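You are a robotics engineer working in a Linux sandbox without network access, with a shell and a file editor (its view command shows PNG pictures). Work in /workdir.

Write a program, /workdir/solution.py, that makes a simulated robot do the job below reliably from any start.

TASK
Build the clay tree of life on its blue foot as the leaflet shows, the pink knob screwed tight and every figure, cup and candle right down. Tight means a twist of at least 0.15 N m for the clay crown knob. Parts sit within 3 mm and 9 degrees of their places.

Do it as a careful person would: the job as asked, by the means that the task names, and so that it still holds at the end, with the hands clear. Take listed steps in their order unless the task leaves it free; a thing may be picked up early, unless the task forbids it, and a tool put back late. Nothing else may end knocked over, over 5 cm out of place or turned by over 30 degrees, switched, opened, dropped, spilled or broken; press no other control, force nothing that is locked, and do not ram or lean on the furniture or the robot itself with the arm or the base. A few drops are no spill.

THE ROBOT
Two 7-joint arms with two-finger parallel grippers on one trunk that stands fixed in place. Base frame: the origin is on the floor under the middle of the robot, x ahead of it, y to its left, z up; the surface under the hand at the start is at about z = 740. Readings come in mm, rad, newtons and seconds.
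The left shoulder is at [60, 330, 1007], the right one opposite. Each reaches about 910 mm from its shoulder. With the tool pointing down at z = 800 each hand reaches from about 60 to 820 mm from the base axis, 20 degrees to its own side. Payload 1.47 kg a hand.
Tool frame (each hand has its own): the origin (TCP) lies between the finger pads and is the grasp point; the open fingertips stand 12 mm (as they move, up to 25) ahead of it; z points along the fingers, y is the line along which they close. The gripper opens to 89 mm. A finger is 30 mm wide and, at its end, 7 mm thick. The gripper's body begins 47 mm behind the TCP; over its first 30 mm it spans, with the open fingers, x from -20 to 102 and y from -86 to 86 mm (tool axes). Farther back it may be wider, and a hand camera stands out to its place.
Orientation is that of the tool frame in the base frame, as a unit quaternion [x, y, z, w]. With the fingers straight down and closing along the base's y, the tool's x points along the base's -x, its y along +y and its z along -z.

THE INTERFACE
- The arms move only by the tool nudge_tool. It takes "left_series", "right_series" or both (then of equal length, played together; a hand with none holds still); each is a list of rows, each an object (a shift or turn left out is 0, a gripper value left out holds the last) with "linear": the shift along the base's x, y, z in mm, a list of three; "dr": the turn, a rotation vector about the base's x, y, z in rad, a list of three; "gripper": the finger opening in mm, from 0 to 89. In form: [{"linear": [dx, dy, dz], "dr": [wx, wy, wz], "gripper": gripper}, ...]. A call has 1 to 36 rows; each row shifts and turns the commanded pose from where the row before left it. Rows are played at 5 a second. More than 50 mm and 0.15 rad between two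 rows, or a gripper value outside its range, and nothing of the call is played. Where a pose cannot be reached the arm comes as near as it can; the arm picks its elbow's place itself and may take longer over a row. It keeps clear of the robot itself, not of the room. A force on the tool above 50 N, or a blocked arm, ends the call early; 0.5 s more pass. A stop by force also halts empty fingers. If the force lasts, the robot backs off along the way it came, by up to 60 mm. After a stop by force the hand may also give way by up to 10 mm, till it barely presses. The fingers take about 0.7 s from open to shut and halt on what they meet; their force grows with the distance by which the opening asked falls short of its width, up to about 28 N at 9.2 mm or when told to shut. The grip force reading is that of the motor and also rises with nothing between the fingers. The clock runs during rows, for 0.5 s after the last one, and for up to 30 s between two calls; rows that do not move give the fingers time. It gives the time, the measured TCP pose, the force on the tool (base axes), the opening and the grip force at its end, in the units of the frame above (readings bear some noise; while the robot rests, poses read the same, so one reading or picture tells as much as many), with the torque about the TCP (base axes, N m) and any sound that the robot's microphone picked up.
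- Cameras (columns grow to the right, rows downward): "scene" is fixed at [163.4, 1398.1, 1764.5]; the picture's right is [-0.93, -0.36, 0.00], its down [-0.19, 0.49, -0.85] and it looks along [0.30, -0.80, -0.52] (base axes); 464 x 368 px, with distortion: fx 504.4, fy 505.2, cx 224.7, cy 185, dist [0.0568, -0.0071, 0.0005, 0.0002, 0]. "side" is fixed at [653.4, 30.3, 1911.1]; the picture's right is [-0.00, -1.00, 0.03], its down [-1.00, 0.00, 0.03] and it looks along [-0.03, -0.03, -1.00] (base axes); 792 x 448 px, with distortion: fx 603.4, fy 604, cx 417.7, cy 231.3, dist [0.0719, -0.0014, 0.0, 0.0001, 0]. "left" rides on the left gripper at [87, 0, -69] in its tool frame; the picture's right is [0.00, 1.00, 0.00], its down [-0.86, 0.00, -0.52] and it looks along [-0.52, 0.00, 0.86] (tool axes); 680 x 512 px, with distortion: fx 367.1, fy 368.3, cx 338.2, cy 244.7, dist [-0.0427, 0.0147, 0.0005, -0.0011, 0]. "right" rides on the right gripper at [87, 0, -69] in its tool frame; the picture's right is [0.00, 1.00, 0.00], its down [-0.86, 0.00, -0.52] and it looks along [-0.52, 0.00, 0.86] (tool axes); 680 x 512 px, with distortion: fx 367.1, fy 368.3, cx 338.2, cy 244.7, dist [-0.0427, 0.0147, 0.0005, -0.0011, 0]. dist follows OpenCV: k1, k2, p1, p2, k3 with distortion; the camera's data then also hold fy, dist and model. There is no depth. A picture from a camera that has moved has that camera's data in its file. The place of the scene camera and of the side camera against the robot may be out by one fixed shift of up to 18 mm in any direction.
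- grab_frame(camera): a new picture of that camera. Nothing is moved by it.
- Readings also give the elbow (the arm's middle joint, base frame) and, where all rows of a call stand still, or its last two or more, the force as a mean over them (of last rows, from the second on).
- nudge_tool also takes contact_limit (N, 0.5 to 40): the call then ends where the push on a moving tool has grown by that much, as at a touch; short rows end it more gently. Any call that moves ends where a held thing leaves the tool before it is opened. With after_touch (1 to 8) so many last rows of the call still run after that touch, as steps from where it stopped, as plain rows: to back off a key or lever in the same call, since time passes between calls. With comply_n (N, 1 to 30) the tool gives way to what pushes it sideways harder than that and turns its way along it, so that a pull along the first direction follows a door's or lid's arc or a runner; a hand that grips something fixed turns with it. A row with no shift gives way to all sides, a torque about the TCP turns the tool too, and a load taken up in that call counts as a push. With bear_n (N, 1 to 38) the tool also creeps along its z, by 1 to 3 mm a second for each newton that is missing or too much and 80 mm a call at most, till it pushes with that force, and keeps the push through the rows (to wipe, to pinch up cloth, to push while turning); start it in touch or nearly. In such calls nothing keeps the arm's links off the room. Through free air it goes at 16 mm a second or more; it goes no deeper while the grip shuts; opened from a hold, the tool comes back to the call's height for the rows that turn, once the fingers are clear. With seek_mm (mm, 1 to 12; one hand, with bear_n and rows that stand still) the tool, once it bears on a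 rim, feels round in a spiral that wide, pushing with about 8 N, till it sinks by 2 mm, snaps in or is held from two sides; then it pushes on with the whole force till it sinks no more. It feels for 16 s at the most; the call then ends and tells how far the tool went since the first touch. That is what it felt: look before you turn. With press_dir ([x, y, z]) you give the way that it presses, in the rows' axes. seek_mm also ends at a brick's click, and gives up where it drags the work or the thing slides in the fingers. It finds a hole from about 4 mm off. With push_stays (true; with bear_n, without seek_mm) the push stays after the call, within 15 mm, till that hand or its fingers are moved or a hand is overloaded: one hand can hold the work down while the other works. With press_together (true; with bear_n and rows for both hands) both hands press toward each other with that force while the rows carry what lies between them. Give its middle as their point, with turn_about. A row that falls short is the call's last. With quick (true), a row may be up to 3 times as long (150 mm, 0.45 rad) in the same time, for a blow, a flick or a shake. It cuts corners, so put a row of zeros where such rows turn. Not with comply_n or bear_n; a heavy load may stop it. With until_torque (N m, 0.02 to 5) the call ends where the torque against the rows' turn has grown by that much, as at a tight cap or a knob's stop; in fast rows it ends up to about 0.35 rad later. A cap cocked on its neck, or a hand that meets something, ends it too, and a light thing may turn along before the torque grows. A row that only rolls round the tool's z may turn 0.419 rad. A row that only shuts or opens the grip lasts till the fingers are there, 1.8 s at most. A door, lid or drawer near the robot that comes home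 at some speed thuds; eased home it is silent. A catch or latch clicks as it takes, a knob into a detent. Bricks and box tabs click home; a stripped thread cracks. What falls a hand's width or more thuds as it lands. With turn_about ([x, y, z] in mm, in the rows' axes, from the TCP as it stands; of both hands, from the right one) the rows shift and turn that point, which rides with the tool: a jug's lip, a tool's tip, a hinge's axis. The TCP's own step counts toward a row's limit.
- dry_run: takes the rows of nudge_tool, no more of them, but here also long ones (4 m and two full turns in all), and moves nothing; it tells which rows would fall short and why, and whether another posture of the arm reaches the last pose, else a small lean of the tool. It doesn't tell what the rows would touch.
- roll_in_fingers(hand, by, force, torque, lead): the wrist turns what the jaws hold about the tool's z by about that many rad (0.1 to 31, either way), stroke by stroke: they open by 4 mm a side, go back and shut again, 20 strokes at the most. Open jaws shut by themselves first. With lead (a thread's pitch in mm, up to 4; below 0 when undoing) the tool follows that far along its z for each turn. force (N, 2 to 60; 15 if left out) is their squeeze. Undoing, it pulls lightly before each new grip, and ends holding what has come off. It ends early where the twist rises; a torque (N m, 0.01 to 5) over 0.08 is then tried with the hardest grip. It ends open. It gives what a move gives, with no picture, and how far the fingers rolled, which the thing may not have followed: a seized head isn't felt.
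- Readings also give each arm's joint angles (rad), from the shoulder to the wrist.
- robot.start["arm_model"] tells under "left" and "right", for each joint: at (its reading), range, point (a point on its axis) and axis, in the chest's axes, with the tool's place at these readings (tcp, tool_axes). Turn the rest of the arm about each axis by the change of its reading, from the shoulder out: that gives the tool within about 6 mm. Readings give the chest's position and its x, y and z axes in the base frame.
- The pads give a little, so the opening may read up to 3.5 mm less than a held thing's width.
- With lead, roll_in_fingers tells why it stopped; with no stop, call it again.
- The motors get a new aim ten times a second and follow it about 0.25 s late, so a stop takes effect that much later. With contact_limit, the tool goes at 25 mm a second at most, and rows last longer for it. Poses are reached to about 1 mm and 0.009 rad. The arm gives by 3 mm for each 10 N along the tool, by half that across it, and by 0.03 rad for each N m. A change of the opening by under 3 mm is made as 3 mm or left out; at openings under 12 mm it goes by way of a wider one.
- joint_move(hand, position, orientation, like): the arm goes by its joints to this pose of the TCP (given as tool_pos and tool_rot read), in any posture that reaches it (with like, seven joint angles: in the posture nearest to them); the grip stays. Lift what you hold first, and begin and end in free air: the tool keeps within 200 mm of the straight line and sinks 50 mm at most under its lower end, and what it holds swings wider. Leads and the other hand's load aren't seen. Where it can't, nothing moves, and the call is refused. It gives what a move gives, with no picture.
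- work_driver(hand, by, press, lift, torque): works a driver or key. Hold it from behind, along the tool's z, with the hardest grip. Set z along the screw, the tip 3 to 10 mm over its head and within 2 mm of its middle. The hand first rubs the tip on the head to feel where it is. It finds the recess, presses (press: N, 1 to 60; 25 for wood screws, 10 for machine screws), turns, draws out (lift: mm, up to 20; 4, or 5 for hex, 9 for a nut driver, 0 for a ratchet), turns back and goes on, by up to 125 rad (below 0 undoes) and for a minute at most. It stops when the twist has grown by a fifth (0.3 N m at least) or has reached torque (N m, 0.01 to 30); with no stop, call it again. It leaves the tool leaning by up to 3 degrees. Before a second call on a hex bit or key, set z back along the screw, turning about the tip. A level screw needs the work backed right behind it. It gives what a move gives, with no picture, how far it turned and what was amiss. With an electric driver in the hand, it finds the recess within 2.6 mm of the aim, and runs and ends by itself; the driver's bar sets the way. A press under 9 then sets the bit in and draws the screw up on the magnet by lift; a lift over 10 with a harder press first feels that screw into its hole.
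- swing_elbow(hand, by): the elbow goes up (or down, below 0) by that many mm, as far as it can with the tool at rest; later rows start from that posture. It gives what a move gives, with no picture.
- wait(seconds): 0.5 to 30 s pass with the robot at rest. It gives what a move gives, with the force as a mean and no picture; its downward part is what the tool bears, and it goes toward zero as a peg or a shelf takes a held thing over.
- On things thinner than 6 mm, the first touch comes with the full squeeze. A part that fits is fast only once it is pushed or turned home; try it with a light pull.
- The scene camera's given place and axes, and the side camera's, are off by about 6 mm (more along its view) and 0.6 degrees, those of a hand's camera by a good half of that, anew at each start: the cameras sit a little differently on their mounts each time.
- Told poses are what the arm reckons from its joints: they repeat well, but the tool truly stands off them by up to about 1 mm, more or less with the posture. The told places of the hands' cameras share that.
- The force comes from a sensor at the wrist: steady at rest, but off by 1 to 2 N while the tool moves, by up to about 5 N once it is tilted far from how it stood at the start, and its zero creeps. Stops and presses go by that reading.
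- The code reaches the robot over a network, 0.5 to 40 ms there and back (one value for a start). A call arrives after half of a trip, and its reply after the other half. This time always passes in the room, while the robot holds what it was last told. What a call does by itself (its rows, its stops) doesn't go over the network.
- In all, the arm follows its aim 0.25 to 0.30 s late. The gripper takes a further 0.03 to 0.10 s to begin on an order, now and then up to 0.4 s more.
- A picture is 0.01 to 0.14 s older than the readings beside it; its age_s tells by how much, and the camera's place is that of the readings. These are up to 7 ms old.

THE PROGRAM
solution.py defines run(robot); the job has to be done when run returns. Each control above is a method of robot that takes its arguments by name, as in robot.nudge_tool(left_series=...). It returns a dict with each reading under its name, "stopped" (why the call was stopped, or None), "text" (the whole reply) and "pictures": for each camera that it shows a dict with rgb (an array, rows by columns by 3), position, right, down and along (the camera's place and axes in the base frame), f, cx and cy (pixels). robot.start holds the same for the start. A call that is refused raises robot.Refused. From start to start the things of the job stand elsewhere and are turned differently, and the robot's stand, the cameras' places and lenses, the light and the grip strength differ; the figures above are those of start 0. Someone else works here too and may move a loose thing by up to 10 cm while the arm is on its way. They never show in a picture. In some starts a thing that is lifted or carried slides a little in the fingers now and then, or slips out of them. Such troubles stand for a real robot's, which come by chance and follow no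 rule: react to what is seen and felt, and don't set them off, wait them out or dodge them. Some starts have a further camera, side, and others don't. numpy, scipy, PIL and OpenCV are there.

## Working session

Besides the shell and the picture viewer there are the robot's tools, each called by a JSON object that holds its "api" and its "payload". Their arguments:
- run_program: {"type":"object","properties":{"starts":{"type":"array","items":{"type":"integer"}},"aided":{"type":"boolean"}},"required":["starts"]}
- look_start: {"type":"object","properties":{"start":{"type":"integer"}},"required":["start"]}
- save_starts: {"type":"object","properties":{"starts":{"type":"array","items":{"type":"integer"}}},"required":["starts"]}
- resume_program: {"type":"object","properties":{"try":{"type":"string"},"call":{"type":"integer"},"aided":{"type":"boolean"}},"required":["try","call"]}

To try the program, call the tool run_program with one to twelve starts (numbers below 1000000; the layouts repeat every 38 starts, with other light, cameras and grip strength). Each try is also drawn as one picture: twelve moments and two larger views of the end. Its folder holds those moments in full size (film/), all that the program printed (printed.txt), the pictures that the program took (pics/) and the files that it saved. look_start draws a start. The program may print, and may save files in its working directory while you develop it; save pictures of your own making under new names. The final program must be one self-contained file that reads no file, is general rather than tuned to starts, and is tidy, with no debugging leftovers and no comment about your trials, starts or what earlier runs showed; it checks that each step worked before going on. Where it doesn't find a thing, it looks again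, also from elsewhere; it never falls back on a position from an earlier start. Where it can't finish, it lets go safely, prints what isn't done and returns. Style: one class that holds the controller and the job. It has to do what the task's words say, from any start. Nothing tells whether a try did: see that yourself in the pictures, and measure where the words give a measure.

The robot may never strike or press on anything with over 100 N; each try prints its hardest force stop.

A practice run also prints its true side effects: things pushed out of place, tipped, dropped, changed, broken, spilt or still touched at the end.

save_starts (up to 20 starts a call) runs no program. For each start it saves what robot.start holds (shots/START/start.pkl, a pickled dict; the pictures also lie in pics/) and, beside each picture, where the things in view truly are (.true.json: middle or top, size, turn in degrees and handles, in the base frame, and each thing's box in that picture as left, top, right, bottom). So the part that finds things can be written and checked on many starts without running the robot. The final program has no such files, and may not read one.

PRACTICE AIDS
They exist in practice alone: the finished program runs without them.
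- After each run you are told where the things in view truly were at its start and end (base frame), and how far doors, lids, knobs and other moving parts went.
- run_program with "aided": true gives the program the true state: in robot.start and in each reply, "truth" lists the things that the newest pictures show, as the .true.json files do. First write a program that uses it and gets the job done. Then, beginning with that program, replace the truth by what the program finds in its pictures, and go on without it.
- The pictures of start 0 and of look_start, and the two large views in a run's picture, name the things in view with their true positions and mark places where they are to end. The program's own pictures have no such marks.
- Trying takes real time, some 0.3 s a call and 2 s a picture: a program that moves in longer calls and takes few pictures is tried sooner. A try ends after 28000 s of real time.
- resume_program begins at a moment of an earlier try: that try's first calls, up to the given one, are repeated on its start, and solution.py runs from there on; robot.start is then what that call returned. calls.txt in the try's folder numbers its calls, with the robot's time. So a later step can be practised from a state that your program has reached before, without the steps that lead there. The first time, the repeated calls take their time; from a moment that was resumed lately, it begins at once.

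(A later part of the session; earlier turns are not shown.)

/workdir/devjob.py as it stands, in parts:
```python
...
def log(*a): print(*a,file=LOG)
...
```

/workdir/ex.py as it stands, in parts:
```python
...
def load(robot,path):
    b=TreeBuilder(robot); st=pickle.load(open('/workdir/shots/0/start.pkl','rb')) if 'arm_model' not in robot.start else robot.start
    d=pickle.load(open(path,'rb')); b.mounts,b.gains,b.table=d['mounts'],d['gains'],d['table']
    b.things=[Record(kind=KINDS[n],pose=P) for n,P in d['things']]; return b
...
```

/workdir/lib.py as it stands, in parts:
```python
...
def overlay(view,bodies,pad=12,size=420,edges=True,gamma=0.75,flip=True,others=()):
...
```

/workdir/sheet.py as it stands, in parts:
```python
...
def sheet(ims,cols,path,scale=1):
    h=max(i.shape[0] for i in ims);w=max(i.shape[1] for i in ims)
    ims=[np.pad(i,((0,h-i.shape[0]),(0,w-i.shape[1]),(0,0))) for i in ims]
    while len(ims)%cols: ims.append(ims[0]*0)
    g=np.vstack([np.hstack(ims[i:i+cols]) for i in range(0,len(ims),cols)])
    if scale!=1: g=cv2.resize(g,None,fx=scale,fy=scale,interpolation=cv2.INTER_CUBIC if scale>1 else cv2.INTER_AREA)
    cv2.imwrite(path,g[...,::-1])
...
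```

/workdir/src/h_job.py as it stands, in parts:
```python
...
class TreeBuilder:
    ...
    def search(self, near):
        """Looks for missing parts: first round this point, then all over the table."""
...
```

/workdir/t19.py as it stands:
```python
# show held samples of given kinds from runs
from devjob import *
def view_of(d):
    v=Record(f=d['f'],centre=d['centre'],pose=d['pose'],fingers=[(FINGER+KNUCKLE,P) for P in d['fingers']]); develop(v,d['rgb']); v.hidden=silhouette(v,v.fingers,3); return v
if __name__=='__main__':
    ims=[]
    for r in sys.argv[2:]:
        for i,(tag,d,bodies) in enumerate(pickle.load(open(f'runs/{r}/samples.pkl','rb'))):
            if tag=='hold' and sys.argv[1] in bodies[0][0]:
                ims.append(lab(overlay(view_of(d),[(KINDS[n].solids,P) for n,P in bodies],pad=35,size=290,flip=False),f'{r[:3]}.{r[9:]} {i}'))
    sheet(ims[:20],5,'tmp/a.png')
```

{"api": "run_program", "payload": {"starts": [76,84,85,50,52,58]}}

```text
start 76: the program ran to its end; ended at 994 s after 687 calls; force stops 0; side effects: none; picture: runs/023_start76/film.png
truly, at the start (base frame, mm): short trunk bead middle [469.0, -371.0, 751.0], turned 129.0 degrees; wide clay bough middle [458.0, -130.0, 765.0], turned -101.0 degrees; tall trunk bead middle [450.0, -448.0, 762.0], turned -148.0 degrees; narrow clay bough middle [507.0, 252.0, 764.0], turned -96.0 degrees; clay marigold middle [770.0, 72.0, 759.0], turned 63.0 degrees; clay candle cup middle [749.0, -212.0, 754.0], turned 79.0 degrees; long candle middle [764.0, -271.0, 783.0], turned -116.0 degrees; clay marigold middle [541.0, -92.0, 759.0], turned 0.0 degrees; clay candle cup middle [675.0, -289.0, 767.0], turned -116.0 degrees; long candle middle [739.0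, -321.0, 783.0], turned -116.0 degrees; clay marigold middle [463.0, 159.0, 751.0], turned -104.0 degrees; clay candle cup middle [650.0, -339.0, 767.0], turned -116.0 degrees; short candle middle [715.0, -371.0, 773.0], turned -116.0 degrees; clay marigold middle [595.0, 345.0, 759.0], turned -107.0 degrees; clay candle cup middle [625.0, -389.0, 767.0], turned -116.0 degrees; short candle middle [690.0, -421.0, 773.0], turned -116.0 degrees
truly, at the end (base frame, mm): short trunk bead middle [650.0, -100.0, 787.0], turned -107.0 degrees; wide clay bough middle [650.0, -100.0, 823.0], turned -89.0 degrees; tall trunk bead middle [650.0, -100.0, 844.0], turned 20.0 degrees; narrow clay bough middle [650.0, -100.0, 890.0], turned -91.0 degrees; clay marigold middle [689.0, -139.0, 782.0], turned 120.0 degrees; clay candle cup middle [749.0, -212.0, 754.0], turned 79.0 degrees; long candle middle [764.0, -271.0, 783.0], turned -116.0 degrees; clay marigold middle [689.0, -61.0, 782.0], turned -30.0 degrees; clay candle cup middle [675.0, -289.0, 767.0], turned -116.0 degrees; long candle middle [739.0, -321.0, 783.0], turned -116.0 degrees; clay marigold middle [611.0, -139.0, 782.0], turned -120.0 degrees; clay candle cup middle [650.0, -339.0, 767.0], turned -116.0 degrees; short candle middle [715.0, -371.0, 773.0], turned -116.0 degrees; clay marigold middle [611.0, -61.0, 782.0], turned -60.0 degrees; clay candle cup middle [625.0, -389.0, 767.0], turned -116.0 degrees; short candle middle [690.0, -421.0, 773.0], turned -116.0 degrees

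start 84: the program ran to its end; ended at 2310 s after 1471 calls; force stops 0; side effects: none; picture: runs/023_start84/film.png
truly, at the start (base frame, mm): short trunk bead middle [529.0, -209.0, 751.0], turned 141.0 degrees; wide clay bough middle [390.0, 143.0, 765.0], turned 105.0 degrees; tall trunk bead middle [406.0, -202.0, 762.0], turned 89.0 degrees; narrow clay bough middle [738.0, 523.0, 764.0], turned 78.0 degrees; clay marigold middle [506.0, 246.0, 759.0], turned -84.0 degrees; clay candle cup middle [570.0, -58.0, 758.0], turned -19.0 degrees; long candle middle [709.0, -143.0, 783.0], turned -88.0 degrees; clay marigold middle [551.0, 191.0, 754.0], turned 26.0 degrees; clay candle cup middle [640.0, -202.0, 767.0], turned -88.0 degrees; long candle middle [712.0, -199.0, 783.0], turned -88.0 degrees; clay marigold middle [749.0, 366.0, 759.0], turned 15.0 degrees; clay candle cup middle [642.0, -258.0, 767.0], turned -88.0 degrees; short candle middle [714.0, -255.0, 773.0], turned -88.0 degrees; clay marigold middle [450.0, 443.0, 759.0], turned -149.0 degrees; clay candle cup middle [644.0, -314.0, 767.0], turned -88.0 degrees; short candle middle [716.0, -311.0, 773.0], turned -88.0 degrees
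truly, at the end (base frame, mm): short trunk bead middle [600.0, 99.0, 787.0], turned 144.0 degrees; wide clay bough middle [600.0, 100.0, 823.0], turned 90.0 degrees; tall trunk bead middle [600.0, 99.0, 844.0], turned -121.0 degrees; narrow clay bough middle [600.0, 100.0, 890.0], turned 89.0 degrees; clay marigold middle [639.0, 61.0, 782.0], turned -30.0 degrees; clay candle cup middle [599.0, 43.0, 919.0], turned 41.0 degrees; long candle middle [584.0, 198.0, 747.0], turned -64.0 degrees; clay marigold middle [561.0, 61.0, 782.0], turned 30.0 degrees; clay candle cup middle [600.0, 245.0, 853.0], turned -163.0 degrees; long candle middle [545.0, 251.0, 747.0], turned -96.0 degrees; clay marigold middle [561.0, 139.0, 782.0], turned -2.0 degrees; clay candle cup middle [601.0, 157.0, 919.0], turned 24.0 degrees; short candle middle [598.0, 43.0, 951.0], turned -73.0 degrees; clay marigold middle [639.0, 139.0, 782.0], turned -179.0 degrees; clay candle cup middle [600.0, -45.0, 853.0], turned 96.0 degrees; short candle middle [601.0, 157.0, 951.0], turned -67.0 degrees

start 85: the program ran to its end; ended at 1764 s after 1116 calls; force stops 0; side effects: none; picture: runs/023_start85/film.png
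truly, at the start (base frame, mm): short trunk bead middle [519.0, -193.0, 751.0], turned 8.0 degrees; wide clay bough middle [507.0, 25.0, 765.0], turned -94.0 degrees; tall trunk bead middle [427.0, 34.0, 762.0], turned -64.0 degrees; narrow clay bough middle [479.0, 323.0, 764.0], turned 63.0 degrees; clay marigold middle [520.0, 265.0, 759.0], turned 150.0 degrees; clay candle cup middle [642.0, -111.0, 767.0], turned -94.0 degrees; long candle middle [714.0, -116.0, 783.0], turned -94.0 degrees; clay marigold middle [685.0, 172.0, 759.0], turned 98.0 degrees; clay candle cup middle [638.0, -167.0, 767.0], turned -94.0 degrees; long candle middle [710.0, -172.0, 783.0], turned -94.0 degrees; clay marigold middle [790.0, 344.0, 759.0], turned 116.0 degrees; clay candle cup middle [634.0, -223.0, 767.0], turned -94.0 degrees; short candle middle [706.0, -228.0, 773.0], turned -94.0 degrees; clay marigold middle [469.0, 445.0, 759.0], turned 178.0 degrees; clay candle cup middle [543.0, -265.0, 758.0], turned -148.0 degrees; short candle middle [702.0, -284.0, 773.0], turned -94.0 degrees
truly, at the end (base frame, mm): short trunk bead middle [648.0, 49.0, 787.0], turned 65.0 degrees; wide clay bough middle [648.0, 49.0, 823.0], turned -94.0 degrees; tall trunk bead middle [648.0, 49.0, 844.0], turned -60.0 degrees; narrow clay bough middle [648.0, 50.0, 890.0], turned -94.0 degrees; clay marigold middle [612.0, 91.0, 782.0], turned 86.0 degrees; clay candle cup middle [658.0, 194.0, 853.0], turned 120.0 degrees; long candle middle [658.0, 194.0, 895.0], turned -153.0 degrees; clay marigold middle [684.0, 8.0, 782.0], turned -152.0 degrees; clay candle cup middle [638.0, -96.0, 853.0], turned -69.0 degrees; long candle middle [638.0, -95.0, 895.0], turned -99.0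 degrees; clay marigold middle [606.0, 13.0, 782.0], turned 56.0 degrees; clay candle cup middle [644.0, -7.0, 919.0], turned -154.0 degrees; short candle middle [653.0, 107.0, 951.0], turned -129.0 degrees; clay marigold middle [689.0, 86.0, 782.0], turned 116.0 degrees; clay candle cup middle [652.0, 107.0, 919.0], turned -84.0 degrees; short candle middle [644.0, -6.0, 951.0], turned -108.0 degrees

start 50: the program ran to its end; ended at 2009 s after 1219 calls; force stops 0; side effects: none; picture: runs/023_start50/film.png
truly, at the start (base frame, mm): short trunk bead middle [592.0, -207.0, 751.0], turned -16.0 degrees; wide clay bough middle [437.0, -8.0, 765.0], turned 104.0 degrees; tall trunk bead middle [599.0, -555.0, 762.0], turned 85.0 degrees; narrow clay bough middle [421.0, 257.0, 764.0], turned -72.0 degrees; clay marigold middle [505.0, 286.0, 759.0], turned 32.0 degrees; clay candle cup middle [609.0, -301.0, 767.0], turned -83.0 degrees; long candle middle [680.0, -292.0, 783.0], turned -83.0 degrees; clay marigold middle [549.0, 425.0, 759.0], turned 64.0 degrees; clay candle cup middle [616.0, -357.0, 767.0], turned -83.0 degrees; long candle middle [687.0, -348.0, 783.0], turned -83.0 degrees; clay marigold middle [730.0, 257.0, 759.0], turned -1.0 degrees; clay candle cup middle [622.0, -412.0, 767.0], turned -83.0 degrees; short candle middle [694.0, -404.0, 773.0], turned -83.0 degrees; clay marigold middle [740.0, 162.0, 759.0], turned -45.0 degrees; clay candle cup middle [629.0, -468.0, 767.0], turned -83.0 degrees; short candle middle [701.0, -459.0, 773.0], turned -83.0 degrees
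truly, at the end (base frame, mm): short trunk bead middle [600.0, -49.0, 787.0], turned 126.0 degrees; wide clay bough middle [601.0, -50.0, 823.0], turned -90.0 degrees; tall trunk bead middle [601.0, -50.0, 844.0], turned 122.0 degrees; narrow clay bough middle [600.0, -50.0, 890.0], turned 89.0 degrees; clay marigold middle [562.0, -11.0, 782.0], turned -1.0 degrees; clay candle cup middle [601.0, -196.0, 853.0], turned -176.0 degrees; long candle middle [602.0, 94.0, 895.0], turned -76.0 degrees; clay marigold middle [639.0, -11.0, 782.0], turned 30.0 degrees; clay candle cup middle [601.0, 7.0, 919.0], turned -110.0 degrees; long candle middle [601.0, -196.0, 895.0], turned -121.0 degrees; clay marigold middle [639.0, -89.0, 782.0], turned 0.0 degrees; clay candle cup middle [602.0, 94.0, 853.0], turned -126.0 degrees; short candle middle [601.0, 8.0, 951.0], turned -100.0 degrees; clay marigold middle [562.0, -89.0, 782.0], turned 61.0 degrees; clay candle cup middle [600.0, -107.0, 919.0], turned -158.0 degrees; short candle middle [600.0, -107.0, 951.0], turned 159.0 degrees

start 52: the program ran to its end; ended at 1837 s after 1159 calls; force stops 0; side effects: none; picture: runs/023_start52/film.png
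truly, at the start (base frame, mm): short trunk bead middle [494.0, -456.0, 751.0], turned -15.0 degrees; wide clay bough middle [509.0, -165.0, 765.0], turned -87.0 degrees; tall trunk bead middle [720.0, -607.0, 762.0], turned -43.0 degrees; narrow clay bough middle [472.0, 195.0, 764.0], turned 88.0 degrees; clay marigold middle [791.0, 329.0, 759.0], turned 40.0 degrees; clay candle cup middle [678.0, -327.0, 767.0], turned -86.0 degrees; long candle middle [749.0, -323.0, 783.0], turned -86.0 degrees; clay marigold middle [743.0, 40.0, 759.0], turned -36.0 degrees; clay candle cup middle [681.0, -383.0, 767.0], turned -86.0 degrees; long candle middle [753.0, -379.0, 783.0], turned -86.0 degrees; clay marigold middle [602.0, 425.0, 759.0], turned -83.0 degrees; clay candle cup middle [685.0, -439.0, 767.0], turned -86.0 degrees; short candle middle [757.0, -435.0, 773.0], turned -86.0 degrees; clay marigold middle [532.0, 135.0, 759.0], turned 99.0 degrees; clay candle cup middle [692.0, -579.0, 758.0], turned -25.0 degrees; short candle middle [760.0, -490.0, 773.0], turned -86.0 degrees
truly, at the end (base frame, mm): short trunk bead middle [649.0, -100.0, 787.0], turned 24.0 degrees; wide clay bough middle [650.0, -100.0, 823.0], turned -90.0 degrees; tall trunk bead middle [650.0, -99.0, 844.0], turned 94.0 degrees; narrow clay bough middle [650.0, -100.0, 890.0], turned 89.0 degrees; clay marigold middle [611.0, -61.0, 782.0], turned 60.0 degrees; clay candle cup middle [649.0, -156.0, 919.0], turned -150.0 degrees; long candle middle [651.0, 46.0, 895.0], turned -95.0 degrees; clay marigold middle [611.0, -139.0, 782.0], turned -30.0 degrees; clay candle cup middle [652.0, -43.0, 919.0], turned -118.0 degrees; long candle middle [650.0, -245.0, 895.0],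 turned 38.0 degrees; clay marigold middle [689.0, -61.0, 782.0], turned -90.0 degrees; clay candle cup middle [650.0, -245.0, 853.0], turned -102.0 degrees; short candle middle [652.0, -43.0, 951.0], turned -13.0 degrees; clay marigold middle [689.0, -139.0, 782.0], turned 150.0 degrees; clay candle cup middle [650.0, 46.0, 853.0], turned -98.0 degrees; short candle middle [649.0, -156.0, 951.0], turned -17.0 degrees

start 58: the program ran to its end; ended at 1484 s after 970 calls; force stops 0; side effects: none; picture: runs/023_start58/film.png
truly, at the start (base frame, mm): short trunk bead middle [438.0, -356.0, 751.0], turned 91.0 degrees; wide clay bough middle [352.0, -12.0, 765.0], turned -80.0 degrees; tall trunk bead middle [543.0, -440.0, 762.0], turned -10.0 degrees; narrow clay bough middle [379.0, 469.0, 764.0], turned 178.0 degrees; clay marigold middle [609.0, 336.0, 759.0], turned -72.0 degrees; clay candle cup middle [535.0, -157.0, 767.0], turned -74.0 degrees; long candle middle [604.0, -138.0, 783.0], turned -74.0 degrees; clay marigold middle [592.0, 144.0, 759.0], turned -69.0 degrees; clay candle cup middle [550.0, -211.0, 767.0], turned -74.0 degrees; long candle middle [620.0, -192.0, 783.0], turned -74.0 degrees; clay marigold middle [328.0, 288.0, 759.0], turned -150.0 degrees; clay candle cup middle [566.0, -265.0, 767.0], turned -74.0 degrees; short candle middle [635.0, -246.0, 773.0], turned -74.0 degrees; clay marigold middle [387.0, 342.0, 759.0], turned 95.0 degrees; clay candle cup middle [581.0, -319.0, 767.0], turned -74.0 degrees; short candle middle [650.0, -299.0, 773.0], turned -74.0 degrees
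truly, at the end (base frame, mm): short trunk bead middle [501.0, 0.0, 787.0], turned 131.0 degrees; wide clay bough middle [500.0, 0.0, 823.0], turned -90.0 degrees; tall trunk bead middle [501.0, 0.0, 844.0], turned 24.0 degrees; narrow clay bough middle [500.0, 0.0, 890.0], turned 89.0 degrees; clay marigold middle [540.0, -39.0, 782.0], turned -90.0 degrees; clay candle cup middle [500.0, -145.0, 853.0], turned 20.0 degrees; long candle middle [501.0, -144.0, 895.0], turned -68.0 degrees; clay marigold middle [461.0, -39.0, 782.0], turned -60.0 degrees; clay candle cup middle [501.0, 146.0, 853.0], turned -25.0 degrees; long candle middle [501.0, 146.0, 895.0], turned -80.0 degrees; clay marigold middle [539.0, 39.0, 782.0], turned 90.0 degrees; clay candle cup middle [500.0, -57.0, 919.0], turned 113.0 degrees; short candle middle [500.0, -56.0, 951.0], turned 6.0 degrees; clay marigold middle [462.0, 39.0, 782.0], turned 60.0 degrees; clay candle cup middle [501.0, 57.0, 919.0], turned -80.0 degrees; short candle middle [501.0, 57.0, 951.0], turned -23.0 degrees
```

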